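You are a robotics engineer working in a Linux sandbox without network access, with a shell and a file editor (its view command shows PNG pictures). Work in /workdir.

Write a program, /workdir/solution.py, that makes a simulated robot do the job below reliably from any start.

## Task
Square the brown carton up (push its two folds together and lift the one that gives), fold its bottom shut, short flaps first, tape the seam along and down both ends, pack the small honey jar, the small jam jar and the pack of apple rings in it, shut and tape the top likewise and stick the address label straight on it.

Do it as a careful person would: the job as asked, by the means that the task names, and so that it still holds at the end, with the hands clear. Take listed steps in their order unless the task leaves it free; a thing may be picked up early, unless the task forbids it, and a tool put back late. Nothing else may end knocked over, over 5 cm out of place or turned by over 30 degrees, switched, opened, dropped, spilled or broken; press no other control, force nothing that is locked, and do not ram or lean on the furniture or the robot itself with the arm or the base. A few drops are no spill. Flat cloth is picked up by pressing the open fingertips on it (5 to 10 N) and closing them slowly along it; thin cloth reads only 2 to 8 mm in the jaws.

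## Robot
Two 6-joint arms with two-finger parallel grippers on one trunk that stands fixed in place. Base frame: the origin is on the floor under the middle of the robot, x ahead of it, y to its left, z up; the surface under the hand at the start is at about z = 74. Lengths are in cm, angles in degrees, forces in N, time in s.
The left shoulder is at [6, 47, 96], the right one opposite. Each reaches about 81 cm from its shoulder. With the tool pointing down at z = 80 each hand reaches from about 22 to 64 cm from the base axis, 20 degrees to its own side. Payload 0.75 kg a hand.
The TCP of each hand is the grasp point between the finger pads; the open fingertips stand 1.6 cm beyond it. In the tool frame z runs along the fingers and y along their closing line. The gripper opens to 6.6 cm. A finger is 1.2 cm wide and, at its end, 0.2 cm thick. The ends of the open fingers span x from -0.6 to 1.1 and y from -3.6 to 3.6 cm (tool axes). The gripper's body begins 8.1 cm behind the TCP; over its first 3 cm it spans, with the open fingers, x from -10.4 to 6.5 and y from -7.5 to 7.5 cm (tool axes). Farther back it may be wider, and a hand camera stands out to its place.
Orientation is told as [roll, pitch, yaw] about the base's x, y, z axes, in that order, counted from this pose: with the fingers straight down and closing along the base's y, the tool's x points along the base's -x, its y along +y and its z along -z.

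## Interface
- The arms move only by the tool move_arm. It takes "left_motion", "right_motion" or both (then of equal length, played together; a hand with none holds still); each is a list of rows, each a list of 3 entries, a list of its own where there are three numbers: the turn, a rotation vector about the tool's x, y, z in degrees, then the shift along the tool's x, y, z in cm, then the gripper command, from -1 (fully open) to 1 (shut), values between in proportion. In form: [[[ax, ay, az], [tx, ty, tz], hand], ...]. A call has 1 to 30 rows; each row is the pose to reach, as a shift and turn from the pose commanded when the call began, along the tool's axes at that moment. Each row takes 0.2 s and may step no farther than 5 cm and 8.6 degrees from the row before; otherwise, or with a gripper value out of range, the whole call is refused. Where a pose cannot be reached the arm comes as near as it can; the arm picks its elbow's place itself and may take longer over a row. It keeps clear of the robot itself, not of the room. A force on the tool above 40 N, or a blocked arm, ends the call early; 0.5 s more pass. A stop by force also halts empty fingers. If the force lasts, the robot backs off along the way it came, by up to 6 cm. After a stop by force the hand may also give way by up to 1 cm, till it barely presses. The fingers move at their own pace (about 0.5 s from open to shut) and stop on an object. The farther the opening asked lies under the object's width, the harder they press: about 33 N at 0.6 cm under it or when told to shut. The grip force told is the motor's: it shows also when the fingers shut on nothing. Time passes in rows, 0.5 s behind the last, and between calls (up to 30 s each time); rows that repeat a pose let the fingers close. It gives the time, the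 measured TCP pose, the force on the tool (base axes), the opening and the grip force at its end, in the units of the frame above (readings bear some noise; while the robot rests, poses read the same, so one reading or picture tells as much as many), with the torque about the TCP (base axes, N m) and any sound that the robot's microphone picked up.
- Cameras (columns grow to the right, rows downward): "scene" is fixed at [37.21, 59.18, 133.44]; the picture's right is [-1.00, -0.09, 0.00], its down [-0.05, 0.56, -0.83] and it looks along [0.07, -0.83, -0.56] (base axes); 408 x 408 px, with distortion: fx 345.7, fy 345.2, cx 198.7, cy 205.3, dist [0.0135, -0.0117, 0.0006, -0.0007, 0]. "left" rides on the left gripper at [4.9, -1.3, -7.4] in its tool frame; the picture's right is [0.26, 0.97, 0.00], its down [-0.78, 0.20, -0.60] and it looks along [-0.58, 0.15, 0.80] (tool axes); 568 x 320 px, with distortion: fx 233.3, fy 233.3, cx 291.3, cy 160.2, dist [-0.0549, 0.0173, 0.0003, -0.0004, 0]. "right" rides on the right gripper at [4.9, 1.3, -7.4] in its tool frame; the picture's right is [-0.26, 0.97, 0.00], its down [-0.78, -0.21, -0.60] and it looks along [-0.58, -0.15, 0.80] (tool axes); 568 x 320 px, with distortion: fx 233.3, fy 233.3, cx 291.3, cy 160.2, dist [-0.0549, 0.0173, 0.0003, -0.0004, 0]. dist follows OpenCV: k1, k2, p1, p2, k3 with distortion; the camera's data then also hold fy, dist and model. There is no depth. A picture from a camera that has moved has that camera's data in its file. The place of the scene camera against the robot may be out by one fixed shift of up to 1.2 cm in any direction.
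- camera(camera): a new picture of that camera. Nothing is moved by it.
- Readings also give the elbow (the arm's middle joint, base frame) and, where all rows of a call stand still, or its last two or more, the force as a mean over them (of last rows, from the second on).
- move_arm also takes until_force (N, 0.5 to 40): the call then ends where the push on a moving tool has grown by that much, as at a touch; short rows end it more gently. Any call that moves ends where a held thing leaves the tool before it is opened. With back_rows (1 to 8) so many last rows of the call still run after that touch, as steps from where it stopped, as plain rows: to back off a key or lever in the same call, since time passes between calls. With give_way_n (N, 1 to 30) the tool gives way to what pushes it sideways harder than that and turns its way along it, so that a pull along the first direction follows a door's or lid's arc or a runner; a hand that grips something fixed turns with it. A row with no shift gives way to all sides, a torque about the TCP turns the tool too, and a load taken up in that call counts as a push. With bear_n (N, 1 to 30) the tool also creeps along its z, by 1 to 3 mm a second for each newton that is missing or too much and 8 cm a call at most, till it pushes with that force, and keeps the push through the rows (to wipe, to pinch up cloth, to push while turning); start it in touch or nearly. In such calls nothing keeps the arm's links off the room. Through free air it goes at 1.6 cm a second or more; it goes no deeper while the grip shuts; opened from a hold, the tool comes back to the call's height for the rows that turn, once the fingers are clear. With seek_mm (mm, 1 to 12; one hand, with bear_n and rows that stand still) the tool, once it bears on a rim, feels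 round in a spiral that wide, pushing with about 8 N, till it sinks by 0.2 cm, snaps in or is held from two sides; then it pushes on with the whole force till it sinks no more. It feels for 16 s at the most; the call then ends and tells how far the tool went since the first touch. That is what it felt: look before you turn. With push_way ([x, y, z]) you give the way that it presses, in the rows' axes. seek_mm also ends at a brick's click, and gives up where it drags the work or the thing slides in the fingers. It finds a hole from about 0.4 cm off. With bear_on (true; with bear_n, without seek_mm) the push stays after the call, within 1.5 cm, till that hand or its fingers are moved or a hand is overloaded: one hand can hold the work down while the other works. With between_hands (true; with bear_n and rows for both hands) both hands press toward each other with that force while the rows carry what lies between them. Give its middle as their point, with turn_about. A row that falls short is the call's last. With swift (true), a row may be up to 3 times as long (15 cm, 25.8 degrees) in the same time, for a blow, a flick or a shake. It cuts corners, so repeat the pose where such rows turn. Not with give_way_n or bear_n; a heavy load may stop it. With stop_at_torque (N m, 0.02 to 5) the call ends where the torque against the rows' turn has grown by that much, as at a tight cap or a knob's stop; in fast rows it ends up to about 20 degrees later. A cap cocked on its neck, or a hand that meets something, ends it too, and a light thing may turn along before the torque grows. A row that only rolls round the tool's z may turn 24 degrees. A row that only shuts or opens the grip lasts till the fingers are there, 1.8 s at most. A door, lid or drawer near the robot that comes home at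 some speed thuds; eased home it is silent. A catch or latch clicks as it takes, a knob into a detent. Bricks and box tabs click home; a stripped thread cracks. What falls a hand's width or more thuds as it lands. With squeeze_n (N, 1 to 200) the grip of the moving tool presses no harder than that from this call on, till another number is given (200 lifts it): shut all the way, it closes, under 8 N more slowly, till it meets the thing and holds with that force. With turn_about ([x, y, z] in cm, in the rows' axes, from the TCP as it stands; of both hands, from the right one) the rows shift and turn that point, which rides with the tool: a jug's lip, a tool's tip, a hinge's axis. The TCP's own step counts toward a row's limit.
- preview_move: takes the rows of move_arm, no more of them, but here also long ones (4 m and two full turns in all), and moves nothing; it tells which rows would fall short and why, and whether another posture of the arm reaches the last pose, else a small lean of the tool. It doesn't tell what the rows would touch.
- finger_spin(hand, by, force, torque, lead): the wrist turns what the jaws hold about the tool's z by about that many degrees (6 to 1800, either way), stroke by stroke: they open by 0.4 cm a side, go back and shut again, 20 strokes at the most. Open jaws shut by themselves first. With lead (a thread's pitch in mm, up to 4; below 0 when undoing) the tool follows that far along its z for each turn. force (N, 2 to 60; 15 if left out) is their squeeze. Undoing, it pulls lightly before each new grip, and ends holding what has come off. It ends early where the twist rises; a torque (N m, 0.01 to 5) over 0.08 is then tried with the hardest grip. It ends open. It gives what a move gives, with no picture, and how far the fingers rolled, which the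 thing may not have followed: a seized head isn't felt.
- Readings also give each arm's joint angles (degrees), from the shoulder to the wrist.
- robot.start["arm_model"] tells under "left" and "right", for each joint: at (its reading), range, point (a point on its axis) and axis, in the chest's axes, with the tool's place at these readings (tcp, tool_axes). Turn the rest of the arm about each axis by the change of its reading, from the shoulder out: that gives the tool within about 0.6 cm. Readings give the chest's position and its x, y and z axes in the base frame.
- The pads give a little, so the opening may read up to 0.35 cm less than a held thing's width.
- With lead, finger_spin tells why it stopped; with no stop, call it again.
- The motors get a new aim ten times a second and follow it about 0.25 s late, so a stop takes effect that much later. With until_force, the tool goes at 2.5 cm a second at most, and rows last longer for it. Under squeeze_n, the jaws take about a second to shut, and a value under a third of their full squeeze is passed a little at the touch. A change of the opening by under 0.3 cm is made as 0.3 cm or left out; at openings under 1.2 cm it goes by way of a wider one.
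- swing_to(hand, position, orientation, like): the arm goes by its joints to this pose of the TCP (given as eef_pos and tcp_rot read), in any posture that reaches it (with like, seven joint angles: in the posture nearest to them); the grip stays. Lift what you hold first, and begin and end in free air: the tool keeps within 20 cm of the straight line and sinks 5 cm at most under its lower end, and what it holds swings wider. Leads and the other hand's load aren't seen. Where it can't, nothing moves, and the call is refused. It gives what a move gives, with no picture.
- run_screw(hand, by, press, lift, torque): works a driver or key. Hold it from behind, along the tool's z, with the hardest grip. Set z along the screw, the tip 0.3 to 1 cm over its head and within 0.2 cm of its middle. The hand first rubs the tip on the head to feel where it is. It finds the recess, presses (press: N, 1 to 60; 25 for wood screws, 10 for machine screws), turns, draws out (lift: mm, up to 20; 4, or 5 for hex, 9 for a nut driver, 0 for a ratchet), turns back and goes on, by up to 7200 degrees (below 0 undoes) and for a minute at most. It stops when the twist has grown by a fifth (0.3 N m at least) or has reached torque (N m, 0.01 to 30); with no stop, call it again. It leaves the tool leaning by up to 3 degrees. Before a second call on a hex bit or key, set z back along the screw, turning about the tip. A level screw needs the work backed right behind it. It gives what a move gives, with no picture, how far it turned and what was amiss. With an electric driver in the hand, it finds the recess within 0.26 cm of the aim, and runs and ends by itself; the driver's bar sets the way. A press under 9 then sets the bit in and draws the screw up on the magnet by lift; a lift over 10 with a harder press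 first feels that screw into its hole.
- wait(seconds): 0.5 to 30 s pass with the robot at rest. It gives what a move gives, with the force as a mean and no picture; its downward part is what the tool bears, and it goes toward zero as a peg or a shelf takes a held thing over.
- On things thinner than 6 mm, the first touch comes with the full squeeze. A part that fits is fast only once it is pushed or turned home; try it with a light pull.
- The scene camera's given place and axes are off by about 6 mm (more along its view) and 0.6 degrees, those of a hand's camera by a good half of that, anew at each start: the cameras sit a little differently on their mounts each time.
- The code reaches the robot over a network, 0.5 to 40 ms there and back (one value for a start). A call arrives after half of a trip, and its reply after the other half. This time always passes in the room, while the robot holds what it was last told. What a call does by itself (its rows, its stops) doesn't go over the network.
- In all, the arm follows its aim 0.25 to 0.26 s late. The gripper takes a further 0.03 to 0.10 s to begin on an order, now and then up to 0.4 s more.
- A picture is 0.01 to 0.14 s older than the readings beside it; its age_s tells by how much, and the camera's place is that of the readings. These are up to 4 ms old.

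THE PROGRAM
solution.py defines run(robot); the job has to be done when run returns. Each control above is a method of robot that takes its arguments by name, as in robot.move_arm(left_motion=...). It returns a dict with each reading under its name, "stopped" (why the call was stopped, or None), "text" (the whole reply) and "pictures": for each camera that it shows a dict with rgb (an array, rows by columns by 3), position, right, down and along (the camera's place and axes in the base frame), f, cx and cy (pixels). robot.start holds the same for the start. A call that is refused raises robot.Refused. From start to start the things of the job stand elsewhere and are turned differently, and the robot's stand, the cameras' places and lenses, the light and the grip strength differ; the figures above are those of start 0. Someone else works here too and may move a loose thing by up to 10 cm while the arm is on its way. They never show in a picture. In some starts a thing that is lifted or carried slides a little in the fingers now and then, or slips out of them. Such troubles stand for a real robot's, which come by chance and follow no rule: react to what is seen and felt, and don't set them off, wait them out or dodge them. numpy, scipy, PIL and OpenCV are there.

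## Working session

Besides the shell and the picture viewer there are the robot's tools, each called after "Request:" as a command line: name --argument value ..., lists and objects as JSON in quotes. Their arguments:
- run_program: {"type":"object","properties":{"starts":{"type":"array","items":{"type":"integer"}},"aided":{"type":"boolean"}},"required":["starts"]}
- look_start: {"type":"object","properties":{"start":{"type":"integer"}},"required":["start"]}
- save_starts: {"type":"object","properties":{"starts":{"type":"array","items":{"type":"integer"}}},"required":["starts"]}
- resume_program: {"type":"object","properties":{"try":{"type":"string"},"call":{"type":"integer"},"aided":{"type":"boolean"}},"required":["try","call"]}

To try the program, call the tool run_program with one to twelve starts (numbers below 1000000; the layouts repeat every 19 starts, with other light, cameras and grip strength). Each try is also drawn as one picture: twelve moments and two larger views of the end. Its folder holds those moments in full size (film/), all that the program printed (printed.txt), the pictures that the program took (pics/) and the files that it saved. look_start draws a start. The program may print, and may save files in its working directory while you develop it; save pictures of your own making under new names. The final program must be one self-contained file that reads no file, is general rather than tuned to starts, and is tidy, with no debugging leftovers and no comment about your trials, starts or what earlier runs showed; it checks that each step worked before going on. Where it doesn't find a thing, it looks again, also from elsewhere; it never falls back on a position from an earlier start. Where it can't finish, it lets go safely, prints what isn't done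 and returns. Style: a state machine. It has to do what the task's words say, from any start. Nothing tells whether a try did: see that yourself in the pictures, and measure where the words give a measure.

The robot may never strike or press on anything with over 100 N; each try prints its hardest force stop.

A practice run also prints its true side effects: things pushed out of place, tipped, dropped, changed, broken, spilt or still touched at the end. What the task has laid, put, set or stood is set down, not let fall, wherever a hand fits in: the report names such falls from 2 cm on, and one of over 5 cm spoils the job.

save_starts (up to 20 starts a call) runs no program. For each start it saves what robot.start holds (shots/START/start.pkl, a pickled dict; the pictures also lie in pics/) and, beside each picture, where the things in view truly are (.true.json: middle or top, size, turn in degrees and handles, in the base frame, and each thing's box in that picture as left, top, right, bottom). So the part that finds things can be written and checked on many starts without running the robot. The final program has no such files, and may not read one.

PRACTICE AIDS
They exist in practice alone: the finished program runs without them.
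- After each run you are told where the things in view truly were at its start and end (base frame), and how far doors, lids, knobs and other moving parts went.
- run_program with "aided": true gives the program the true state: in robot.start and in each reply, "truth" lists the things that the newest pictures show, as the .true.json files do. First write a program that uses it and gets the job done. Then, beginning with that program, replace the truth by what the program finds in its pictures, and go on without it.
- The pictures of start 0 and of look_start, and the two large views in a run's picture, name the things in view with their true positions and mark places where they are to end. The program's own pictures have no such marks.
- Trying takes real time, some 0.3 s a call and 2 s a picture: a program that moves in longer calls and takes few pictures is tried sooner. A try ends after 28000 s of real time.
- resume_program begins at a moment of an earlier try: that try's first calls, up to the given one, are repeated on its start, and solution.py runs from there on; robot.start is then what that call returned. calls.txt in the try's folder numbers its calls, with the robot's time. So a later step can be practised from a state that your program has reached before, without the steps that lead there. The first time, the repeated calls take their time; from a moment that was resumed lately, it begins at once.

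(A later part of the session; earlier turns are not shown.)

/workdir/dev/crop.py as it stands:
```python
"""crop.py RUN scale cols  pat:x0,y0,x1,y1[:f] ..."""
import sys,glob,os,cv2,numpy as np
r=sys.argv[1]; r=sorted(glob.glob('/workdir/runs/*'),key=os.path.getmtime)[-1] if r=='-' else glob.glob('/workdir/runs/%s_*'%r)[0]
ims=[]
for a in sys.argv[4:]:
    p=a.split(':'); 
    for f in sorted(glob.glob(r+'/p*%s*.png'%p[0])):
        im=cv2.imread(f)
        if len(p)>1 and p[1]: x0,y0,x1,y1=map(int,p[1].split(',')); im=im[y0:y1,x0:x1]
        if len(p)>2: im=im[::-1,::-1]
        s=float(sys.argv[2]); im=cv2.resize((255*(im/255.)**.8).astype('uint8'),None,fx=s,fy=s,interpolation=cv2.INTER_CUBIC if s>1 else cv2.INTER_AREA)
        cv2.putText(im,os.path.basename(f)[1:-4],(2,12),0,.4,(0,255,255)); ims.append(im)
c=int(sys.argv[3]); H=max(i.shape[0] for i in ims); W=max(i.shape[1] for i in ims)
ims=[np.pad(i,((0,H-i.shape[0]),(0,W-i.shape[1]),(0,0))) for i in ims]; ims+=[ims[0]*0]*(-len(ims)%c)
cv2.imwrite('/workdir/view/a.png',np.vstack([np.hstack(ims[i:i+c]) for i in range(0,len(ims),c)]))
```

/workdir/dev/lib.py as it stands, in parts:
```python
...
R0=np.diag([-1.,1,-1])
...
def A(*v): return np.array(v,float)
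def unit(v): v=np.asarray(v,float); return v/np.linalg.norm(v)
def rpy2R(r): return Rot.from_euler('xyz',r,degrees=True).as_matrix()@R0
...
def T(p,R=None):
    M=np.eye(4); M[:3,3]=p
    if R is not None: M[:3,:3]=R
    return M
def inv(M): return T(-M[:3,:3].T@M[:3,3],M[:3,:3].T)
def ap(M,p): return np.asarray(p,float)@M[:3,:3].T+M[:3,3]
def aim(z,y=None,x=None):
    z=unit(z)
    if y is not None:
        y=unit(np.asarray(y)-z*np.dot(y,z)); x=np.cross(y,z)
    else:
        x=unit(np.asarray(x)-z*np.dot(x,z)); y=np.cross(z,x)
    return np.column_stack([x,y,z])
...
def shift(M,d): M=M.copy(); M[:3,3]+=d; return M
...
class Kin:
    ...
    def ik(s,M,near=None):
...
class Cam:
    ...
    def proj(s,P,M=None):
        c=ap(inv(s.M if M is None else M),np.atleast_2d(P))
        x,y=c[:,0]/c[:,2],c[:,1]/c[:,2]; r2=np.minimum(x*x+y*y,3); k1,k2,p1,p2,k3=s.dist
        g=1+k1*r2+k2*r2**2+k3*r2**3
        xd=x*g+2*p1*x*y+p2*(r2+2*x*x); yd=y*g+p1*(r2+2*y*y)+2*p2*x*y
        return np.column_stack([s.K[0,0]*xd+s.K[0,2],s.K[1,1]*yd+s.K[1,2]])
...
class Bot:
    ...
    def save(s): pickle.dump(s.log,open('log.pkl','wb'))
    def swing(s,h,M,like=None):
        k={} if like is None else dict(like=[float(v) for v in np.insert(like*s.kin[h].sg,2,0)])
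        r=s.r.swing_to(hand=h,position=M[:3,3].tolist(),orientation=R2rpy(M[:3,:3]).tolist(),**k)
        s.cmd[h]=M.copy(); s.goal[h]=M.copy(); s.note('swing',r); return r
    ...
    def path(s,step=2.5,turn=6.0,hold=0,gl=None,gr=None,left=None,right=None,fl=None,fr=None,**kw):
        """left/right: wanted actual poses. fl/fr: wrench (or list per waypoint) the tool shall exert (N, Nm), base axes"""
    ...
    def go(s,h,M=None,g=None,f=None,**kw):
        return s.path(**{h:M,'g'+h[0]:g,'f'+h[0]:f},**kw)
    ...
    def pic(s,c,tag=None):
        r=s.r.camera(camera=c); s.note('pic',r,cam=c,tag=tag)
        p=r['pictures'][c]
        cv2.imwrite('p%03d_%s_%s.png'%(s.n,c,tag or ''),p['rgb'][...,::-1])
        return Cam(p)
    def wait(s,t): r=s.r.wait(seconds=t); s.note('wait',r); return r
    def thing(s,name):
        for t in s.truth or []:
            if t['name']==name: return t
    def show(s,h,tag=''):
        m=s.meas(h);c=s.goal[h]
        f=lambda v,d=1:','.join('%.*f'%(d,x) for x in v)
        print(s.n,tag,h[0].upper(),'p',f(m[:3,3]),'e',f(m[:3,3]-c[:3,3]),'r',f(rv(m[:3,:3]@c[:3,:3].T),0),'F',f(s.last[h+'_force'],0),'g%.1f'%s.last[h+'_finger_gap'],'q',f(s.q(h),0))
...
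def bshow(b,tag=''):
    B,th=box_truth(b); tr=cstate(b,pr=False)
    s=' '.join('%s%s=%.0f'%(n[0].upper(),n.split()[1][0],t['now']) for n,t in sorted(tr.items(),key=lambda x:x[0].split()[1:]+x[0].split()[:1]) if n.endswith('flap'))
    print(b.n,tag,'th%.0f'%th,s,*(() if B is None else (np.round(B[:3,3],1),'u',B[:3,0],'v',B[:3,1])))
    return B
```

```bash
cd /workdir; ls runs/029_start18/ runs/029_start18/film; python dev/crop.py 029 1 2 049 050 051 057; python - <<'E'
import sys; sys.path.insert(0,'/workdir/dev')
from lib import *
log=pickle.load(open('/workdir/runs/029_start18/log.pkl','rb'))
for e in log:
    if 48<=e['n']<=60:
        l=e['last']; print(e['n'],e['kind'],[np.round(np.array(l[h+'_eef_pos'])-e['goal'][h][:3,3],1).tolist() for h in('left','right')],l['left_force'],l['right_force'],l['left_eef_pos'],l['right_eef_pos'])
E
```

```text
runs/029_start18/:
calls.txt
film
film.png
log.pkl
p038_scene_.png
p048_scene_.png
p050_left_.png
p051_right_.png
p057_scene_.png
p070_scene_.png
pics
printed.txt
solution.py

runs/029_start18/film:
00_56s.png
01_86s.png
02_93s.png
03_102s.png
04_108s.png
05_114s.png
06_122s.png
07_133s.png
08_141s.png
09_149s.png
10_160s.png
11_160s.png
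48 pic [[-0.4, 0.3, 1.6], [-0.0, -0.0, -0.5]] [1.0, -0.7, -0.2] [-7.7, -7.2, -4.0] [36.83, 4.18, 99.28] [43.17, -13.42, 101.49]
49 move [[-0.1, 0.0, 1.1], [-0.2, -0.1, 0.0]] [2.1, -2.8, 2.8] [0.8, 1.0, 3.2] [30.66, -6.32, 96.36] [44.31, -29.43, 95.66]
50 pic [[-0.1, 0.0, 1.1], [-0.2, -0.1, 0.0]] [2.1, -2.8, 2.8] [0.8, 1.0, 3.2] [30.66, -6.32, 96.36] [44.31, -29.43, 95.66]
51 pic [[-0.1, 0.0, 1.1], [-0.2, -0.1, 0.0]] [2.1, -2.8, 2.8] [0.8, 1.0, 3.2] [30.66, -6.32, 96.36] [44.31, -29.43, 95.66]
52 move [[-0.2, 0.2, 1.1], [0.4, -0.6, -0.0]] [-7.7, 14.8, 0.3] [11.5, -1.3, 1.8] [32.8, -10.01, 96.78] [42.64, -26.3, 96.07]
53 move [[-0.1, -0.0, 0.8], [0.1, -0.1, 0.1]] [5.7, -11.1, -0.2] [-5.3, -2.8, -0.2] [31.03, -6.95, 96.48] [44.19, -28.87, 96.1]
54 move [[-0.4, -0.1, 1.8], [1.0, -1.4, 0.2]] [-9.5, 16.5, 5.3] [8.0, -9.4, 10.4] [33.54, -11.83, 95.84] [42.21, -25.35, 94.66]
55 move [[-0.0, 0.0, 0.8], [0.0, -0.1, 0.0]] [4.2, -11.1, -0.7] [-6.0, -2.1, -0.2] [31.1, -6.92, 96.52] [44.13, -28.93, 96.08]
56 move [[0.1, -0.2, 2.6], [0.7, -0.3, 1.4]] [-5.6, 10.7, 7.6] [4.4, -3.6, 18.7] [34.49, -12.61, 94.75] [41.5, -23.61, 93.6]
57 pic [[0.1, -0.2, 2.6], [0.7, -0.3, 1.4]] [-5.6, 10.7, 7.6] [4.4, -3.6, 18.7] [34.49, -12.61, 94.75] [41.5, -23.61, 93.6]
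58 move [[0.1, -0.0, 0.8], [-0.0, -0.0, -0.0]] [6.7, -12.7, 1.2] [-8.4, -2.8, -3.0] [32.24, -8.76, 96.86] [43.08, -27.13, 96.44]
59 move [[0.5, -0.2, 2.9], [0.5, -0.0, 1.8]] [1.6, -1.3, 12.1] [2.2, -3.6, 26.0] [34.9, -12.58, 93.89] [41.39, -23.36, 92.95]
60 move [[0.2, 0.0, 0.7], [-0.1, -0.1, -0.3]] [6.3, -12.3, 0.3] [0.7, 1.3, -5.3] [33.0, -9.8, 96.55] [42.41, -26.12, 95.98]
```

View /workdir/view/a.png

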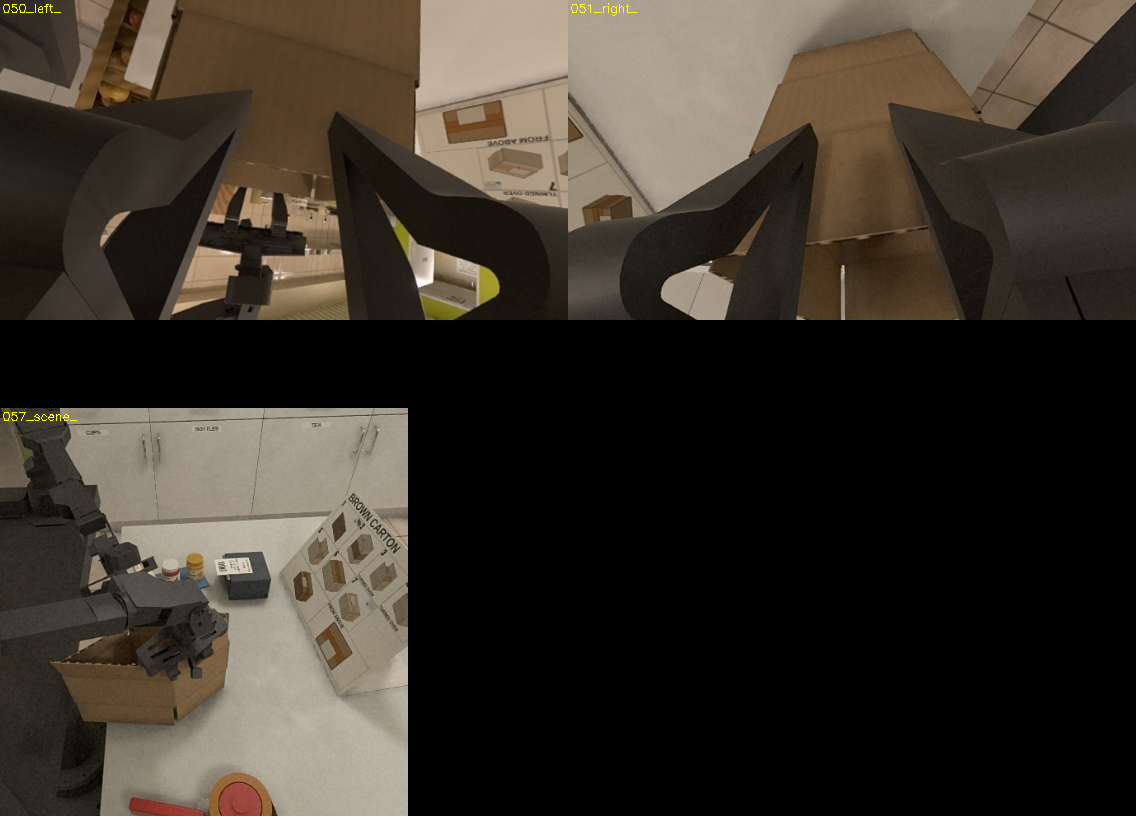

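```bash
cd /workdir
cat > solution.py <<'E'
import sys; sys.path.insert(0,'/workdir/dev')
from lib import *
def run(robot):
    b=Bot(robot,('029',48))
    try: main(b)
    finally: b.save()
def sc(a): return np.sin(np.radians(a)),np.cos(np.radians(a))
def fang(b,n):
    t=b.thing('brown carton %s flap'%n); return t and t['now']
def main(b):
    b.pic('scene'); B=bshow(b,'free')
    u=unit(B[:3,0]*A(1,1,0)); hand='left'; inw=u; h=B[:3,3]-inw*10.175+Z*4.42
    b.go('right',T([38,-36,108],R0))
    def P(f,ga,r=7.15,d=2.0):
        s,k=sc(f); R=aim(-Z*sc(ga)[0]+inw*sc(ga)[1],x=-Z-inw)
        return T(h+r*(inw*s+Z*k)+(-inw*k+Z*s)*.175-R@A(.6+d*.36,0,1.6-d),R)
    b.go(hand,[shift(P(0,10),Z*4),shift(P(0,10),Z*1)],g=0); b.pic('left')
    b.go(hand,P(0,10),f=-Z*8,step=.5); bshow(b,'press'); b.show(hand)
    def Q(f): return P(f,np.interp(f,[30,90,135],[10,24,68]),np.interp(f,[70,95,135],[7.15,6.2,3.5]),np.interp(f,[30,80],[2,0]))
    f0=0
    for f in (15,30,45,60,75,90):
        b.go(hand,[Q(a) for a in np.linspace(f0,f,4)[1:]],step=.5,f=-Z*np.interp(f,[15,60],[8,4])+inw*2); bshow(b,'at %d'%f); b.show(hand); f0=f
    for f in (90,105,120,135,150,135):
        b.go(hand,[Q(a) for a in np.linspace(f0,f,7)[1:]],step=.6,f=-Z*5); bshow(b,'at %d'%f); b.show(hand); f0=f-70
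        if f==135: b.pic('right'); b.pic('scene')
        b.go(hand,[Q(a) for a in np.linspace(f,f0,8)[1:]],step=1,f=0); print('   rel',fang(b,'left bottom'))
    b.wait(20); print('   rel',fang(b,'left bottom'))
E
python dev/dry.py 029 48
```

```text
DRY FAIL [17] RuntimeError('unreachable left [ 33.37  -8.1  102.07] [ -64.03   20.71   99.27 -184.98   15.86  185.45]')
```

```bash
cd /workdir; python - <<'E'
s=open('solution.py').read()
s=s.replace("hand='left'; inw=u;","hand='right'; inw=-u;").replace("b.go('right',T([38,-36,108],R0))\n","b.go('right',T([40,-34,108],R0))\n").replace("'left bottom'","'right bottom'").replace("b.pic('right'); b.pic('scene')","b.pic('left'); b.pic('scene')")
s=s.replace("    b.go(hand,[shift(P(0,10),Z*4),shift(P(0,10),Z*1)],g=0); b.pic('left')","    M=shift(P(0,10),Z*5); b.swing(hand,M,like=b.kin[hand].ik(M)); b.show(hand)\n    b.go(hand,shift(P(0,10),Z*1),g=0); b.pic('right')")
open('solution.py','w').write(s)
E
V=1 python dev/dry.py 029 48 | grep -v "^[0-9]* at\|rel"
```

```text
dry ok, t=167
   !! 49 pic 
49 free th88 Bb=-0 Fb=0 Lb=0 Rb=0 Bt=0 Ft=0 Lt=0 Rt=-0 [ 37.8 -18.2  85.9] u [ 0.51 -0.86 -0.  ] v [ 0.  0. -1.]
   !! 50 move 
   !! 51 swing 
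51  R p 42.8,-26.5,103.7 e 0.0,0.0,0.0 r 0,-0,0 F -8,-7,-4 g5.0 q 4,29,86,69,109,-120
   !! 52 move 
   !! 53 pic 
   !! 54 move 
54 press th88 Bb=-0 Fb=0 Lb=0 Rb=0 Bt=0 Ft=0 Lt=0 Rt=-0 [ 37.8 -18.2  85.9] u [ 0.51 -0.86 -0.  ] v [ 0.  0. -1.]
54  R p 42.5,-26.5,96.8 e -0.3,-0.0,-1.9 r -2,2,0 F -8,-7,-4 g5.0 q 5,35,89,66,106,-127
   !! 55 move 
55  R p 41.4,-24.7,98.1 e -0.4,0.2,-0.4 r -1,-0,0 F -8,-7,-4 g5.0 q 7,32,92,67,103,-128
   !! 56 move 
56  R p 40.5,-23.2,97.6 e -0.4,0.2,-0.3 r -1,-0,0 F -8,-7,-4 g5.0 q 9,31,94,68,101,-129
   !! 57 move 
57  R p 40.0,-22.5,96.4 e -0.5,0.1,-0.2 r -1,-0,1 F -8,-7,-4 g5.0 q 10,31,95,66,98,-130
   !! 58 move 
58  R p 39.7,-22.0,95.1 e -0.4,0.1,-0.1 r -1,-1,1 F -8,-7,-4 g5.0 q 11,30,96,64,95,-131
   !! 59 move 
59  R p 39.6,-22.0,92.0 e -0.5,0.1,-1.4 r -1,1,1 F -8,-7,-4 g5.0 q 12,33,97,61,92,-131
   !! 60 move 
60  R p 39.8,-22.4,90.3 e -0.6,0.1,-1.4 r -1,1,1 F -8,-7,-4 g5.0 q 12,33,97,59,89,-132
   !! 61 move 
61  R p 40.5,-22.6,92.0 e 0.2,-0.1,0.4 r -0,-1,-0 F -8,-7,-4 g5.0 q 11,31,96,59,89,-132
   !! 62 move 
   !! 63 move 
63  R p 40.4,-23.2,90.4 e -0.3,-0.2,-0.2 r -1,-0,0 F -8,-7,-4 g5.0 q 14,27,97,48,80,-126
   !! 64 move 
   !! 65 move 
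65  R p 40.9,-24.1,89.8 e -0.3,-0.2,-0.1 r -1,-0,0 F -8,-7,-4 g5.0 q 17,23,98,37,73,-119
   !! 66 move 
   !! 67 move 
67  R p 41.4,-24.9,89.6 e -0.3,-0.2,-0.1 r -1,-0,0 F -8,-7,-4 g5.0 q 22,20,98,23,67,-109
   !! 68 pic 
   !! 69 pic 
   !! 70 move 
   !! 71 move 
71  R p 41.6,-25.8,87.6 e -0.4,-0.5,-1.5 r -1,2,0 F -8,-7,-4 g5.0 q 21,22,98,23,67,-110
   !! 72 move 
   !! 73 move 
73  R p 41.4,-24.9,89.6 e -0.3,-0.2,-0.1 r -1,-0,0 F -8,-7,-4 g5.0 q 22,20,98,23,67,-109
   !! 74 pic 
   !! 75 pic 
   !! 76 move 
   !! 77 wait 
```

Request:
resume_program --try "029_start18" --call 48 --aided true

```text
start 18: the program ran to its end; ended at 189 s after 29 calls; force stops 0; side effects: none; picture: runs/030_start18/film.png
truly, at the start (base frame, cm): brown carton middle [45.4, -8.2, 74.2], turned -89.0 degrees; small honey jar middle [47.6, 20.8, 78.2], turned -74.0 degrees; brown carton inside top [41.2, -8.2, 81.3], turned -89.0 degrees; small jam jar middle [40.6, 18.8, 78.2], turned -74.0 degrees; pack of apple rings middle [33.5, 16.8, 78.3], turned -74.0 degrees; address label middle [57.8, 16.5, 81.5], turned -90.0 degrees; brown carton left bottom flap middle [37.3, -5.2, 74.8], turned to 0.0 degrees (shut 90.0, open 0.0); brown carton front bottom flap middle [37.0, -8.3, 74.2], turned to 0.0 degrees (shut 90.0, open 0.0); brown carton back bottom flap middle [37.1, -22.2, 75.1], turned to 0.0 degrees (shut 90.0, open 0.0); brown carton left wall middle [45.3, -5.2, 74.8], turned to 2.0 degrees (shut 90.0, open 0.0); brown carton right bottom flap middle [37.5, -25.3, 74.4], turned to -0.0 degrees (shut 90.0, open 0.0); brown carton back wall middle [45.5, -22.2, 75.1], turned to 178.0 degrees (shut 90.0, open 0.0); farm goods board middle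 [40.6, 18.8, 74.4], turned -74.0 degrees; brown carton right wall middle [45.5, -25.2, 74.4], turned to 2.0 degrees (shut 90.0, open 0.0); brown carton left top flap middle [53.3, -5.1, 74.8], turned to 0.0 degrees (shut 90.0, open 0.0); brown carton front top flap middle [53.8, -8.1, 74.2], turned to 0.0 degrees (shut 90.0, open 0.0)
truly, at the end (base frame, cm): brown carton middle [32.9, -21.3, 85.9], turned -63.0 degrees; small honey jar middle [47.6, 20.8, 78.2], turned -74.0 degrees; brown carton inside top [39.3, -18.1, 90.1], turned -63.0 degrees; small jam jar middle [40.6, 18.8, 78.2], turned -74.0 degrees; pack of apple rings middle [33.5, 16.8, 78.3], turned -74.0 degrees; address label middle [57.8, 16.5, 81.5], turned -90.0 degrees; brown carton right bottom flap middle [42.6, -24.2, 91.0], turned to 79.5 degrees (shut 90.0, open 0.0); brown carton front bottom flap middle [32.9, -21.3, 94.3], turned to 0.2 degrees (shut 90.0, open 0.0); brown carton back bottom flap middle [46.0, -15.3, 94.3], turned to -1.5 degrees (shut 90.0, open 0.0); brown carton right wall middle [44.1, -27.4, 85.9], turned to 87.2 degrees (shut 90.0, open 0.0); brown carton back wall middle [46.0, -15.4, 85.9], turned to 92.8 degrees (shut 90.0, open 0.0); brown carton left bottom flap middle [34.8, -9.3, 93.9], turned to 0.0 degrees (shut 90.0, open 0.0); brown carton left wall middle [34.8, -9.3, 85.9], turned to 87.2 degrees (shut 90.0, open 0.0); brown carton right top flap middle [44.1, -27.4, 77.9], turned to 0.0 degrees (shut 90.0, open 0.0); brown carton front top flap middle [32.7, -21.5, 77.5], turned to -4.1 degrees (shut 90.0, open 0.0); brown carton back top flap middle [45.9, -15.4, 77.5], turned to 1.4 degrees (shut 90.0, open 0.0)
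truly, parts that move: brown carton left bottom flap turns from 90 (shut) to 0 (open) degrees: 0 at the start, 0 to 0 on the way, 0 at the end; brown carton front bottom flap turns from 90 (shut) to 0 (open) degrees: 0 at the start, -0.3 to 0.4 on the way, 0.2 at the end; brown carton back bottom flap turns from 90 (shut) to 0 (open) degrees: 0 at the start, -2.4 to 4.8 on the way, -1.5 at the end; brown carton left wall turns from 90 (shut) to 0 (open) degrees: 2 at the start, 2 to 89.4 on the way, 87.2 at the end; brown carton right bottom flap turns from 90 (shut) to 0 (open) degrees: -0 at the start, -0 to 142.2 on the way, 79.5 at the end; brown carton back wall turns from 90 (shut) to 0 (open) degrees: 178 at the start, 90.6 to 178 on the way, 92.8 at the end; brown carton right wall turns from 90 (shut) to 0 (open) degrees: 2 at the start, 2 to 89.4 on the way, 87.2 at the end; brown carton left top flap turns from 90 (shut) to 0 (open) degrees: 0 at the start, 0 to 0.1 on the way, 0.1 at the end
0,0.1,0.0 r 0,-1,-0 F 9,-0,7 g3.3 q 6,32,91,68,104,-129
56 at 30 th88 Bb=-0 Fb=0 Lb=0 Rb=34 Bt=-1 Ft=1 Rt=-0 [ 37.7 -18.2  85.9] u [ 0.51 -0.86  0.  ] v [-0. -0. -1.]
56  R p 40.8,-23.2,97.7 e -0.1,0.2,-0.1 r 0,-1,-0 F 8,1,5 g3.3 q 9,31,94,69,101,-130
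57 at 45 th88 Bb=-0 Fb=0 Lb=0 Rb=49 Bt=-1 Ft=2 Rt=-0 [ 37.7 -18.5  86.1] u [ 0.51 -0.86 -0.02] v [-0.01  0.01 -1.  ]
57  R p 40.2,-22.3,96.5 e -0.2,0.3,-0.1 r 0,-1,0 F 8,3,4 g3.3 q 10,31,95,67,98,-130
58 at 60 th88 Bb=-0 Fb=0 Lb=0 Rb=63 Bt=-0 Ft=1 Rt=-0 [ 37.8 -18.8  86.3] u [ 0.52 -0.86 -0.04] v [-0.02  0.04 -1.  ]
58  R p 39.9,-21.8,95.2 e -0.2,0.3,0.1 r 0,-0,1 F 8,2,3 g3.3 q 12,31,95,65,95,-130
59 at 75 th89 Bb=3 Fb=0 Lb=0 Rb=68 Bt=3 Ft=-0 Rt=-0 [ 38.1 -18.6  86. ] u [ 0.53 -0.85 -0.02] v [-0.01  0.01 -1.  ]
59  R p 40.0,-21.3,94.6 e -0.1,0.8,1.1 r 3,-2,1 F 1,3,23 g3.3 q 12,31,95,64,93,-133
60 at 90 th88 Bb=4 Fb=0 Lb=0 Rb=73 Bt=5 Ft=-2 Rt=-0 [ 38.3 -18.4  86.1] u [ 0.53 -0.85 -0.02] v [-0.01  0.02 -1.  ]
60  R p 40.3,-21.4,94.1 e -0.1,1.1,2.4 r 4,-3,1 F -0,3,35 g3.3 q 12,30,96,62,91,-134
61 at 90 th88 Bb=5 Fb=-0 Lb=0 Rb=79 Bt=6 Ft=-2 Rt=-0 [ 38.5 -18.6  86.2] u [ 0.53 -0.85 -0.04] v [-0.02  0.03 -1.  ]
61  R p 40.6,-21.8,93.7 e 0.2,0.6,2.0 r 4,-5,1 F 0,2,30 g3.3 q 12,30,96,61,90,-136
   rel 42.0
63 at 105 th89 Bb=1 Fb=-0 Lb=-0 Rb=113 Bt=1 Ft=0 Rt=-0 [ 37.6 -19.   85.9] u [ 0.54 -0.84  0.  ] v [ 0. -0. -1.]
63  R p 40.6,-23.2,90.1 e -0.1,-0.2,-0.5 r -0,0,0 F 8,2,1 g3.3 q 14,28,97,49,81,-127
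   rel 56.8
65 at 120 th88 Bb=1 Fb=-0 Lb=-0 Rb=132 Bt=1 Ft=0 Rt=-0 [ 37.2 -18.6  86. ] u [ 0.56 -0.83  0.01] v [ 0.01 -0.01 -1.  ]
65  R p 41.1,-24.0,89.4 e -0.1,-0.1,-0.5 r -0,1,-0 F 9,2,1 g3.3 q 17,24,97,37,73,-119
   rel 67.4
67 at 135 th86 Bb=0 Fb=0 Lb=-0 Rb=131 Bt=1 Ft=-9 Rt=-0 [ 37.5 -17.7  87.6] u [ 0.5  -0.84  0.2 ] v [ 0.1  -0.18 -0.98]
67  R p 40.6,-22.5,92.0 e -1.1,2.3,2.4 r 5,3,-5 F -2,7,24 g3.2 q 23,18,98,30,69,-105
   rel 86.8
71 at 150 th87 Bb=0 Fb=-0 Lb=-0 Rb=132 Bt=6 Ft=-18 Lt=0 Rt=-0 [ 38.  -17.3  87.3] u [ 0.49 -0.85  0.18] v [ 0.1  -0.15 -0.98]
71  R p 40.8,-22.4,91.7 e -1.2,2.9,2.6 r 6,3,-4 F -9,6,34 g3.2 q 22,19,97,30,69,-106
   !! 72 move stopped in row 1 (right hand): the arm was blocked (hand on something outside); the commanded pose is now the measured one
   rel 131.3
73 at 135 th86 Bb=-2 Fb=0 Lb=0 Rb=142 Bt=2 Ft=-4 Lt=0 Rt=0 [ 38.7 -17.8  86. ] u [ 0.46 -0.89  0.01] v [ 0.   -0.01 -1.  ]
73  R p 41.7,-24.6,90.0 e -0.0,0.1,0.3 r 0,-1,1 F 7,3,0 g3.2 q 22,20,97,24,68,-110
   rel 79.5
   rel 79.5
```

```bash
cd /workdir; cp solution.py dev/exp_flap.py
python - <<'E'
s=open('solution.py').read()
s=s.replace("('029',48)","('030',63)")
a=s.index("def main(b):"); 
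s=s[:a]+'''def main(b):
    c=A(37.8,-18.2,85.9); u=A(.51,-.86,0); hand='right'; inw=-u; h=c-inw*10.175+Z*4.42
    def P(f,ga,r=7.15,d=2.0):
        s,k=sc(f); R=aim(-Z*sc(ga)[0]+inw*sc(ga)[1],x=-Z-inw)
        return T(h+r*(inw*s+Z*k)+(-inw*k+Z*s)*.175-R@A(.6+d*.36,0,1.6-d),R)
    def Q(f): return P(f,np.interp(f,[30,105],[25,39]),np.interp(f,[70,105],[6.2,5.5]),0)
    f=105
    for t in (10,30,30,.5,.5):
        b.wait(t); a=fang(b,'right bottom'); F=b.last['right_force']
        b.go(hand,[Q(a) for a in np.linspace(f,30,8)[1:]],step=1,f=0); r=fang(b,'right bottom'); b.wait(10); b.pic('right'); print(t,a,F,'   rel',r,fang(b,'right bottom'))
        b.go(hand,[Q(a) for a in np.linspace(30,f,7)[1:]],step=.6,f=-Z*5)
'''
open('solution.py','w').write(s)
E
python dev/dry.py 030 63
```

```text
dry ok, t=175
```

Request:
resume_program --try "030_start18" --call 63 --aided true

```text
start 18: the program ran to its end; ended at 301 s after 25 calls; force stops 0; side effects: parcel right bottom is still touched; parcel back bottom is still touched; picture: runs/031_start18/film.png
truly, at the start (base frame, cm): brown carton middle [45.4, -8.2, 74.2], turned -89.0 degrees; small honey jar middle [47.6, 20.8, 78.2], turned -74.0 degrees; brown carton inside top [41.2, -8.2, 81.3], turned -89.0 degrees; small jam jar middle [40.6, 18.8, 78.2], turned -74.0 degrees; pack of apple rings middle [33.5, 16.8, 78.3], turned -74.0 degrees; address label middle [57.8, 16.5, 81.5], turned -90.0 degrees; brown carton left bottom flap middle [37.3, -5.2, 74.8], turned to 0.0 degrees (shut 90.0, open 0.0); brown carton front bottom flap middle [37.0, -8.3, 74.2], turned to 0.0 degrees (shut 90.0, open 0.0); brown carton back bottom flap middle [37.1, -22.2, 75.1], turned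 to 0.0 degrees (shut 90.0, open 0.0); brown carton left wall middle [45.3, -5.2, 74.8], turned to 2.0 degrees (shut 90.0, open 0.0); brown carton right bottom flap middle [37.5, -25.3, 74.4], turned to -0.0 degrees (shut 90.0, open 0.0); brown carton back wall middle [45.5, -22.2, 75.1], turned to 178.0 degrees (shut 90.0, open 0.0); farm goods board middle [40.6, 18.8, 74.4], turned -74.0 degrees; brown carton right wall middle [45.5, -25.2, 74.4], turned to 2.0 degrees (shut 90.0, open 0.0); brown carton left top flap middle [53.3, -5.1, 74.8], turned to 0.0 degrees (shut 90.0, open 0.0); brown carton front top flap middle [53.8, -8.1, 74.2], turned to 0.0 degrees (shut 90.0, open 0.0)
truly, at the end (base frame, cm): brown carton middle [31.2, -21.9, 85.9], turned -56.0 degrees; small honey jar middle [47.6, 20.8, 78.2], turned -74.0 degrees; brown carton inside top [37.2, -17.9, 90.1], turned -56.0 degrees; small jam jar middle [40.6, 18.8, 78.2], turned -74.0 degrees; pack of apple rings middle [33.5, 16.8, 78.3], turned -74.0 degrees; address label middle [57.8, 16.5, 81.5], turned -90.0 degrees; brown carton right bottom flap middle [41.3, -23.9, 88.8], turned to 116.0 degrees (shut 90.0, open 0.0); brown carton right wall middle [43.0, -26.7, 85.9], turned to 87.1 degrees (shut 90.0, open 0.0); brown carton back wall middle [43.5, -14.5, 85.9], turned to 92.9 degrees (shut 90.0, open 0.0); brown carton front bottom flap middle [31.2, -21.9, 94.3], turned to -0.2 degrees (shut 90.0, open 0.0); brown carton back bottom flap middle [43.5, -14.5, 94.3], turned to 0.9 degrees (shut 90.0, open 0.0); brown carton right top flap middle [43.0, -26.7, 77.9], turned to -0.0 degrees (shut 90.0, open 0.0); brown carton front top flap middle [31.2, -21.9, 77.5], turned to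 0.2 degrees (shut 90.0, open 0.0); brown carton left bottom flap middle [31.7, -9.7, 93.9], turned to -0.0 degrees (shut 90.0, open 0.0); brown carton back top flap middle [43.5, -14.6, 77.5], turned to 1.2 degrees (shut 90.0, open 0.0); brown carton left wall middle [31.7, -9.7, 85.9], turned to 87.1 degrees (shut 90.0, open 0.0)
truly, parts that move: brown carton left bottom flap turns from 90 (shut) to 0 (open) degrees: 0 at the start, 0 to 0 on the way, -0 at the end; brown carton front bottom flap turns from 90 (shut) to 0 (open) degrees: 0 at the start, -0.3 to 0.4 on the way, -0.2 at the end; brown carton back bottom flap turns from 90 (shut) to 0 (open) degrees: 0 at the start, -0.5 to 4.8 on the way, 0.9 at the end; brown carton left wall turns from 90 (shut) to 0 (open) degrees: 2 at the start, 2 to 89.5 on the way, 87.1 at the end; brown carton right bottom flap turns from 90 (shut) to 0 (open) degrees: -0 at the start, -0 to 117.6 on the way, 116 at the end; brown carton back wall turns from 90 (shut) to 0 (open) degrees: 178 at the start, 90.5 to 178 on the way, 92.9 at the end; brown carton right wall turns from 90 (shut) to 0 (open) degrees: 2 at the start, 2 to 89.5 on the way, 87.1 at the end; brown carton left top flap turns from 90 (shut) to 0 (open) degrees: 0 at the start, 0 to 0 on the way, 0 at the end
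10 113.7 [5.8, 0.7, -1.5]    rel 67.7 67.7
30 116.0 [-0.7, -1.2, 8.3]    rel 69.5 69.5
30 117.1 [-0.7, -0.2, 6.6]    rel 70.2 70.2
0.5 117.2 [0.0, 1.0, 5.1]    rel 70.2 70.2
0.5 117.6 [1.2, 1.5, 4.4]    rel 74.3 74.3
```

```bash
cd /workdir
cat > solution.py <<'E'
import sys; sys.path.insert(0,'/workdir/dev')
from lib import *
def run(robot):
    b=Bot(robot,('030',63))
    try: main(b)
    finally: b.save()
def sc(a): return np.sin(np.radians(a)),np.cos(np.radians(a))
def fang(b,n):
    t=b.thing('brown carton %s flap'%n); return t and t['now']
def P(h,inw,f,ga,r,d,az=None):
    s,k=sc(f); p=h+r*(inw*s+Z*k)+(-inw*k+Z*s)*.175
    a=inw if az is None else unit((p-az)*A(1,1,0))
    R=aim(-Z*sc(ga)[0]+a*sc(ga)[1],x=-Z-a)
    return T(p-R@A(.6+d*.36,0,1.6-d),R)
def Q(h,inw,f,az=None): return P(h,inw,f,np.interp(f,[30,105],[10,42]),np.interp(f,[55,105],[7.15,5.5]),np.interp(f,[20,55],[2,0]),az)
def fold(b,hand,h,inw,fmax,az=None,swing=False):
    M=shift(Q(h,inw,0,az),Z*4)
    b.swing(hand,M,like=b.kin[hand].ik(M,A(0,0,90,0,0,-180 if hand=='left' else 0)) if swing else None); b.show(hand)
    b.go(hand,shift(Q(h,inw,0,az),Z*1),g=0)
    b.go(hand,Q(h,inw,0,az),f=-Z*8,step=.5); f0=0
    for f in fmax:
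        b.go(hand,[Q(h,inw,a,az) for a in np.linspace(f0,f,int((f-f0)/6)+2)[1:]],step=.5,f=-Z*5+inw*2); bshow(b,'at %d'%f); b.show(hand); f0=f
def main(b):
    b.wait(3); b.go('right',shift(b.goal['right'],A(3,-5,10)),f=0); b.go('right',shift(b.goal['right'],A(0,-10,6)))
    b.pic('scene'); B=bshow(b); u=unit(B[:3,0]*A(1,1,0)); w=np.cross(Z,u)
    h=B[:3,3]-u*10.175+Z*4.42; sh=b.kin['left'].sh
    b.show('left')
    fold(b,'left',h,u,(45,98),sh); b.wait(4)
    b.go('left',shift(b.goal['left'],-u*5+Z*9),f=0); b.go('left',shift(b.goal['left'],-u*8+Z*5)); b.pic('scene'); B=bshow(b,'shorts')
    u=unit(B[:3,0]*A(1,1,0)); w=np.cross(Z,u)
    fold(b,'right',B[:3,3]-w*7.175+Z*4.8,w,(10,20,35,55,90)); b.pic('scene'); b.pic('left')
E
V=1 python dev/dry.py 030 63 | grep -v "^[0-9]* at\|rel\|!!"
```

```text
dry ok, t=163
67  th89 Bb=1 Fb=-0 Lb=-0 Rb=113 Bt=1 Ft=0 Lt=0 Rt=-0 [ 37.6 -18.9  85.9] u [ 0.53 -0.85 -0.  ] v [ 0.01  0.01 -1.  ]
67  L p 36.8,4.2,99.4 e -0.4,0.3,1.8 r -1,-1,-1 F 1,-0,-0 g4.0 q -43,15,96,-49,44,76
68  L p 32.4,-10.7,102.7 e 0.0,-0.0,0.0 r -0,0,0 F 1,-0,-0 g4.0 q -65,24,96,-0,-20,0
71  L p 34.7,-13.5,94.2 e 0.2,0.2,-2.4 r 2,1,0 F 1,-0,-0 g4.0 q -65,37,85,0,-13,-0
72  L p 34.9,-13.9,88.9 e 0.1,0.4,-2.3 r 2,1,0 F 1,-0,-0 g4.0 q -65,43,70,-0,18,0
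76 shorts th89 Bb=1 Fb=-0 Lb=-0 Rb=113 Bt=1 Ft=0 Lt=0 Rt=-0 [ 37.6 -18.9  85.9] u [ 0.53 -0.85 -0.  ] v [ 0.01  0.01 -1.  ]
77  R p 31.9,-22.4,103.1 e 0.0,-0.0,0.0 r -0,-0,0 F 8,2,1 g3.3 q 57,-22,153,42,-37,-31
80  R p 33.0,-21.7,97.9 e 0.1,0.1,-1.1 r -1,1,0 F 8,2,1 g3.3 q 55,-9,154,31,-46,-18
81  R p 34.1,-21.1,97.8 e 0.1,0.0,-0.9 r -1,1,-0 F 8,2,1 g3.3 q 53,-7,152,29,-47,-17
82  R p 34.8,-20.8,97.9 e 0.1,-0.1,0.1 r 0,0,-0 F 8,2,1 g3.3 q 52,-7,151,29,-45,-17
83  R p 35.4,-20.4,94.9 e 0.0,-0.1,-1.2 r -1,2,-0 F 8,2,1 g3.3 q 51,-5,147,34,-33,-22
84  R p 35.8,-20.1,91.2 e -0.0,-0.1,-1.1 r -1,1,-0 F 8,2,1 g3.3 q 49,-2,141,51,-17,-40
```

Request:
resume_program --try "030_start18" --call 63 --aided true

```text
start 18: the program ran to its end; ended at 177 s after 23 calls; force stops 1, the hardest at 45 N; side effects: parcel front bottom is still touched; picture: runs/032_start18/film.png
truly, at the start (base frame, cm): brown carton middle [45.4, -8.2, 74.2], turned -89.0 degrees; small honey jar middle [47.6, 20.8, 78.2], turned -74.0 degrees; brown carton inside top [41.2, -8.2, 81.3], turned -89.0 degrees; small jam jar middle [40.6, 18.8, 78.2], turned -74.0 degrees; pack of apple rings middle [33.5, 16.8, 78.3], turned -74.0 degrees; address label middle [57.8, 16.5, 81.5], turned -90.0 degrees; brown carton left bottom flap middle [37.3, -5.2, 74.8], turned to 0.0 degrees (shut 90.0, open 0.0); brown carton front bottom flap middle [37.0, -8.3, 74.2], turned to 0.0 degrees (shut 90.0, open 0.0); brown carton back bottom flap middle [37.1, -22.2, 75.1], turned to 0.0 degrees (shut 90.0, open 0.0); brown carton left wall middle [45.3, -5.2, 74.8], turned to 2.0 degrees (shut 90.0, open 0.0); brown carton right bottom flap middle [37.5, -25.3, 74.4], turned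 to -0.0 degrees (shut 90.0, open 0.0); brown carton back wall middle [45.5, -22.2, 75.1], turned to 178.0 degrees (shut 90.0, open 0.0); farm goods board middle [40.6, 18.8, 74.4], turned -74.0 degrees; brown carton right wall middle [45.5, -25.2, 74.4], turned to 2.0 degrees (shut 90.0, open 0.0); brown carton left top flap middle [53.3, -5.1, 74.8], turned to 0.0 degrees (shut 90.0, open 0.0); brown carton front top flap middle [53.8, -8.1, 74.2], turned to 0.0 degrees (shut 90.0, open 0.0)
truly, at the end (base frame, cm): brown carton middle [34.6, -14.9, 85.8], turned -53.0 degrees; small honey jar middle [47.6, 20.8, 78.2], turned -74.0 degrees; brown carton inside top [40.3, -10.5, 90.1], turned -53.0 degrees; small jam jar middle [40.6, 18.8, 78.2], turned -74.0 degrees; pack of apple rings middle [33.5, 16.8, 78.3], turned -74.0 degrees; address label middle [57.8, 16.5, 81.5], turned -90.0 degrees; brown carton front bottom flap middle [34.8, -14.7, 94.2], turned to 4.9 degrees (shut 90.0, open 0.0); brown carton left bottom flap middle [35.7, -4.4, 92.7], turned to 47.4 degrees (shut 90.0, open 0.0); brown carton right bottom flap middle [44.4, -16.0, 91.8], turned to 64.2 degrees (shut 90.0, open 0.0); brown carton back bottom flap middle [46.0, -5.9, 94.3], turned to -1.5 degrees (shut 90.0, open 0.0); brown carton left wall middle [34.1, -2.3, 85.8], turned to 90.6 degrees (shut 90.0, open 0.0); brown carton right wall middle [46.5, -18.5, 85.8], turned to 90.6 degrees (shut 90.0, open 0.0); brown carton back wall middle [45.9, -6.0, 85.9], turned to 89.4 degrees (shut 90.0, open 0.0); brown carton front top flap middle [34.1, -15.2, 77.5], turned to -11.1 degrees (shut 90.0, open 0.0); brown carton left top flap middle [34.1, -2.3, 77.8], turned to 0.2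 degrees (shut 90.0, open 0.0); brown carton right top flap middle [46.5, -18.5, 77.8], turned to -0.1 degrees (shut 90.0, open 0.0)
truly, parts that move: brown carton left bottom flap turns from 90 (shut) to 0 (open) degrees: 0 at the start, 0 to 82.9 on the way, 47.4 at the end; brown carton front bottom flap turns from 90 (shut) to 0 (open) degrees: 0 at the start, -0.2 to 5 on the way, 4.9 at the end; brown carton back bottom flap turns from 90 (shut) to 0 (open) degrees: 0 at the start, -1.7 to 1.2 on the way, -1.5 at the end; brown carton left wall turns from 90 (shut) to 0 (open) degrees: 2 at the start, 2 to 90.6 on the way, 90.6 at the end; brown carton right bottom flap turns from 90 (shut) to 0 (open) degrees: -0 at the start, -0 to 113.7 on the way, 64.2 at the end; brown carton back wall turns from 90 (shut) to 0 (open) degrees: 178 at the start, 89.4 to 178 on the way, 89.4 at the end; brown carton right wall turns from 90 (shut) to 0 (open) degrees: 2 at the start, 2 to 90.6 on the way, 90.6 at the end; brown carton left top flap turns from 90 (shut) to 0 (open) degrees: 0 at the start, 0 to 0.2 on the way, 0.2 at the end
67  th89 Bb=1 Fb=-0 Lb=-0 Rb=64 Bt=1 Lt=0 [ 37.5 -19.   85.9] u [ 0.54 -0.84 -0.  ] v [-0. -0. -1.]
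67  L p 36.8,4.2,99.4 e -0.4,0.3,1.8 r -1,-1,-1 F 0,-0,0 g4.0 q -43,15,96,-49,44,76
68  L p 32.1,-10.5,101.6 e -0.0,0.3,-1.1 r 2,1,0 F -4,6,2 g4.0 q -66,24,96,-0,-19,0
71 at 45 th90 Bb=1 Fb=-0 Lb=50 Rb=64 Bt=3 Ft=-1 Lt=0 [ 37.2 -18.   86.6] u [ 0.54 -0.84  0.08] v [ 0.04 -0.07 -1.  ]
71  L p 34.3,-13.8,96.1 e -0.1,0.0,-0.5 r 0,1,0 F -4,6,6 g3.3 q -65,35,85,-2,-14,1
72 at 98 th89 Bb=-2 Fb=2 Lb=83 Rb=64 Bt=2 Ft=-1 Lt=0 [ 37.5 -15.8  86.2] u [ 0.63 -0.78  0.03] v [ 0.02 -0.03 -1.  ]
72  L p 35.2,-14.5,92.3 e 0.5,-0.1,1.1 r -2,1,1 F -2,5,12 g3.2 q -65,41,70,0,17,-2
76 shorts th89 Bb=-2 Fb=1 Lb=47 Rb=64 Ft=-1 Lt=0 [ 36.1 -13.8  85.9] u [ 0.63 -0.78 -0.  ] v [-0.  0. -1.]
77  R p 31.0,-17.9,102.1 e 0.2,0.1,-1.0 r -2,1,-0 F 4,6,-1 g3.3 q 60,-16,149,37,-36,-27
80 at 10 th89 Bb=-2 Fb=3 Lb=47 Rb=64 Ft=-3 Lt=0 Rt=-0 [ 37.  -13.1  85.9] u [ 0.62 -0.78 -0.  ] v [ 0.  0. -1.]
80  R p 31.9,-17.3,99.2 e 0.0,-0.0,0.2 r 0,0,-0 F -6,-7,8 g3.3 q 58,-7,150,27,-45,-16
81 at 20 th89 Bb=-2 Fb=4 Lb=47 Rb=64 Ft=-4 Lt=0 Rt=-0 [ 37.8 -12.4  85.9] u [ 0.61 -0.79  0.  ] v [ 0. -0. -1.]
81  R p 32.8,-16.5,99.2 e -0.0,-0.0,0.5 r 1,-0,0 F -6,-6,11 g3.3 q 58,-5,148,25,-46,-15
82 at 35 th90 Bb=-2 Fb=4 Lb=47 Rb=64 Ft=-8 Lt=0 Rt=-0 [ 38.5 -11.9  85.9] u [ 0.61 -0.79 -0.  ] v [ 0.  0. -1.]
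82  R p 33.5,-16.0,99.2 e 0.1,-0.0,1.4 r 2,-1,-0 F -4,-3,8 g3.3 q 57,-4,146,25,-44,-15
83 at 55 th91 Bb=-2 Fb=5 Lb=47 Rb=64 Ft=-23 Lt=0 Rt=-0 [ 39.6 -10.9  85.7] u [ 0.61 -0.79  0.  ] v [ 0.02  0.02 -1.  ]
83  R p 34.6,-15.1,98.7 e 0.6,0.4,2.7 r 4,-3,-1 F -5,-7,27 g3.3 q 56,-4,142,29,-34,-19
   !! 84 move stopped in row 8 (right hand): the force on the tool passed its limit at 45 N (the readings are from after the stop); the commanded pose is now the me
84 at 90 th91 Bb=-2 Fb=5 Lb=47 Rb=64 Ft=-11 Lt=0 Rt=-0 [ 40.3 -10.4  85.8] u [ 0.61 -0.79 -0.  ] v [ 0.  0. -1.]
84  R p 35.5,-14.3,99.0 e 0.0,0.0,0.0 r 0,0,0 F 1,3,4 g3.3 q 54,-4,137,35,-26,-25
```

```bash
cd /workdir
for r in 003 004 005 006 007 008 009 011 012 013; do echo $r: $(ls runs/${r}_*/ | grep "^p0" | tr '\n' ' '); done; ls view
```

```text
003: p003_right_plac.png p005_right_plac.png p007_right_plac.png p009_right_plac.png
004: p002_right_gun.png p004_right_gun.png p006_right_gun.png p008_right_gun.png p012_right_pre.png p014_right_at.png p016_right_grip.png p018_right_up.png p020_scene_up.png p022_left_up.png p024_left_up.png p026_left_up.png p027_scene_up.png p029_left_up.png p030_scene_up.png
005:
006: p005_right_gun.png p009_right_gun.png p013_right_gun.png p017_right_gun.png p021_right_gun.png p025_right_gun.png p029_right_gun.png
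007: p003_right_gun.png p005_right_gun.png p007_right_gun.png p009_right_gun.png p011_right_gun.png p013_right_gun.png p015_right_gun.png p017_right_gun.png p019_right_gun.png
008: p003_left_a.png p005_left_b.png p007_left_c.png p009_left_d.png
009: p005_left_.png p006_right_.png p010_scene_.png p014_scene_.png p017_scene_.png p020_scene_.png
011:
012: p011_scene_.png p015_scene_.png p018_scene_.png p021_scene_.png
013:
a.png
b.png
```

```bash
cd /workdir; python dev/crop.py 008 1.3 2 003 005 007 009
```

```text
(no output)
```

View /workdir/view/a.png

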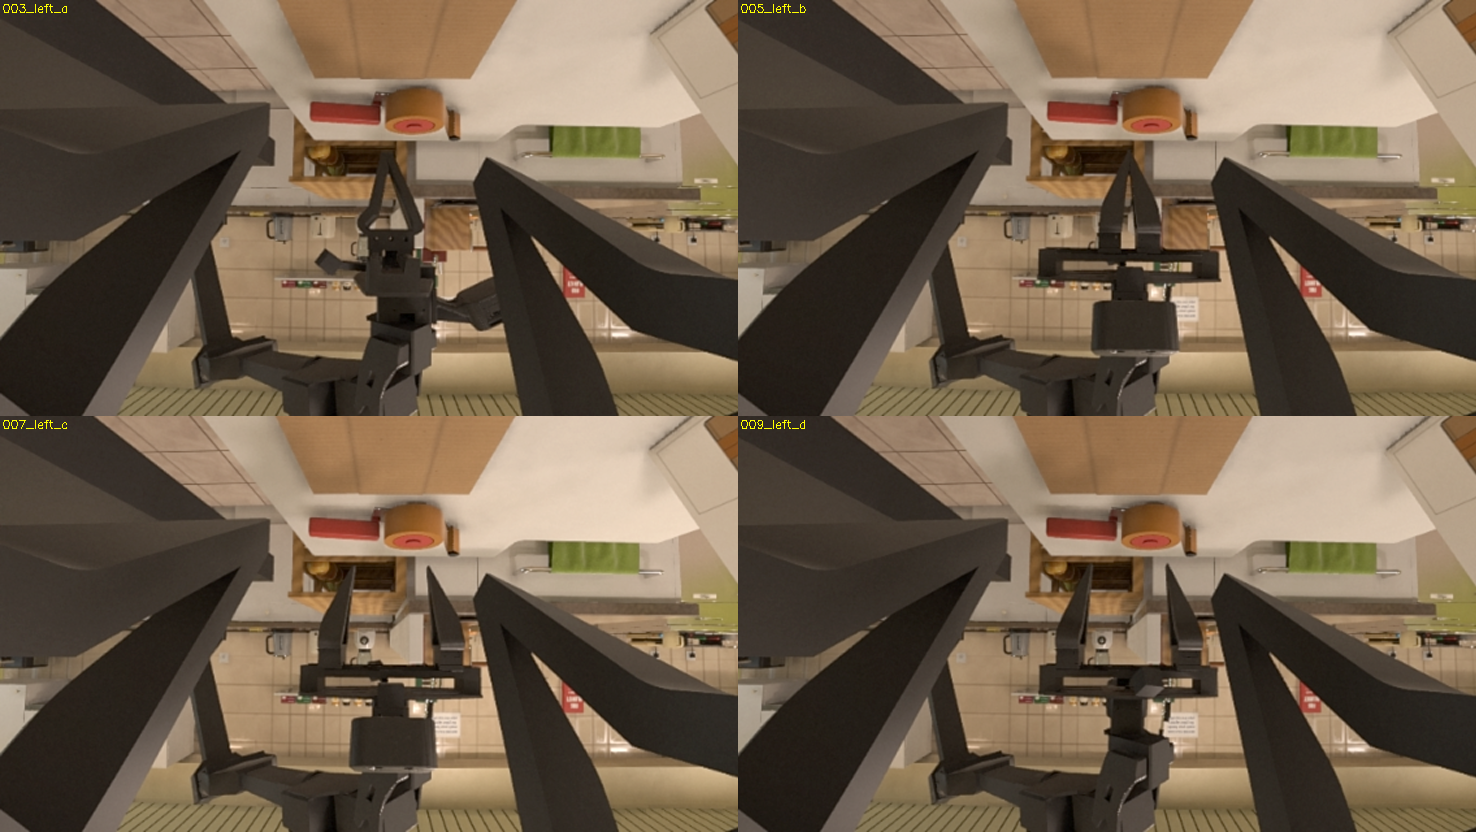

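```bash
cd /workdir; python - <<'E'
import sys; sys.path.insert(0,'/workdir/dev')
from lib import *
log=pickle.load(open('/workdir/runs/008_start18/log.pkl','rb'))
out=[]
for e in log:
    if e['kind']=='pic':
        r=e['reply']; c=Cam(r['pictures']['left']); M=T(r['right_eef_pos'],rpy2R(r['right_tcp_rot']))
        cp=ap(inv(M),c.M[:3,3]); ax=0 if abs(cp[1])>abs(cp[0]) else 1
        s=18; a,z=np.meshgrid(np.arange(-13*s,13*s)/s,np.arange(-22*s,4*s)/s)
        P=np.zeros(a.shape+(3,)); P[...,ax]=a; P[...,2]=z
        uv=c.proj(ap(M,P.reshape(-1,3))).reshape(a.shape+(2,)).astype('f')
        im=cv2.remap(c.rgb[...,::-1].copy(),uv[...,0],uv[...,1],cv2.INTER_CUBIC); im=(255*(im/255.)**.55).astype('uint8')
        for k in range(-12,13,2): cv2.line(im,((k+13)*s,0),((k+13)*s,8 if k else 500),(0,255,255)); cv2.putText(im,str(k),((k+13)*s-6,20),0,.35,(0,0,255))
        for k in range(-20,4,2): cv2.line(im,(0,(k+22)*s),(8 if k else 500,(k+22)*s),(0,255,255)); cv2.putText(im,str(k),(10,(k+22)*s+4),0,.35,(0,0,255))
        cv2.putText(im,'xy'[ax]+' cam '+str(np.round(cp)),(150,40),0,.45,(255,0,0)); out.append(im)
cv2.imwrite('view/a.png',np.hstack([out[0],out[1],out[3]]))
E
```

```text
Traceback (most recent call last):
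  File "<stdin>", line 7, in <module>
KeyError: 'right_eef_pos'
```

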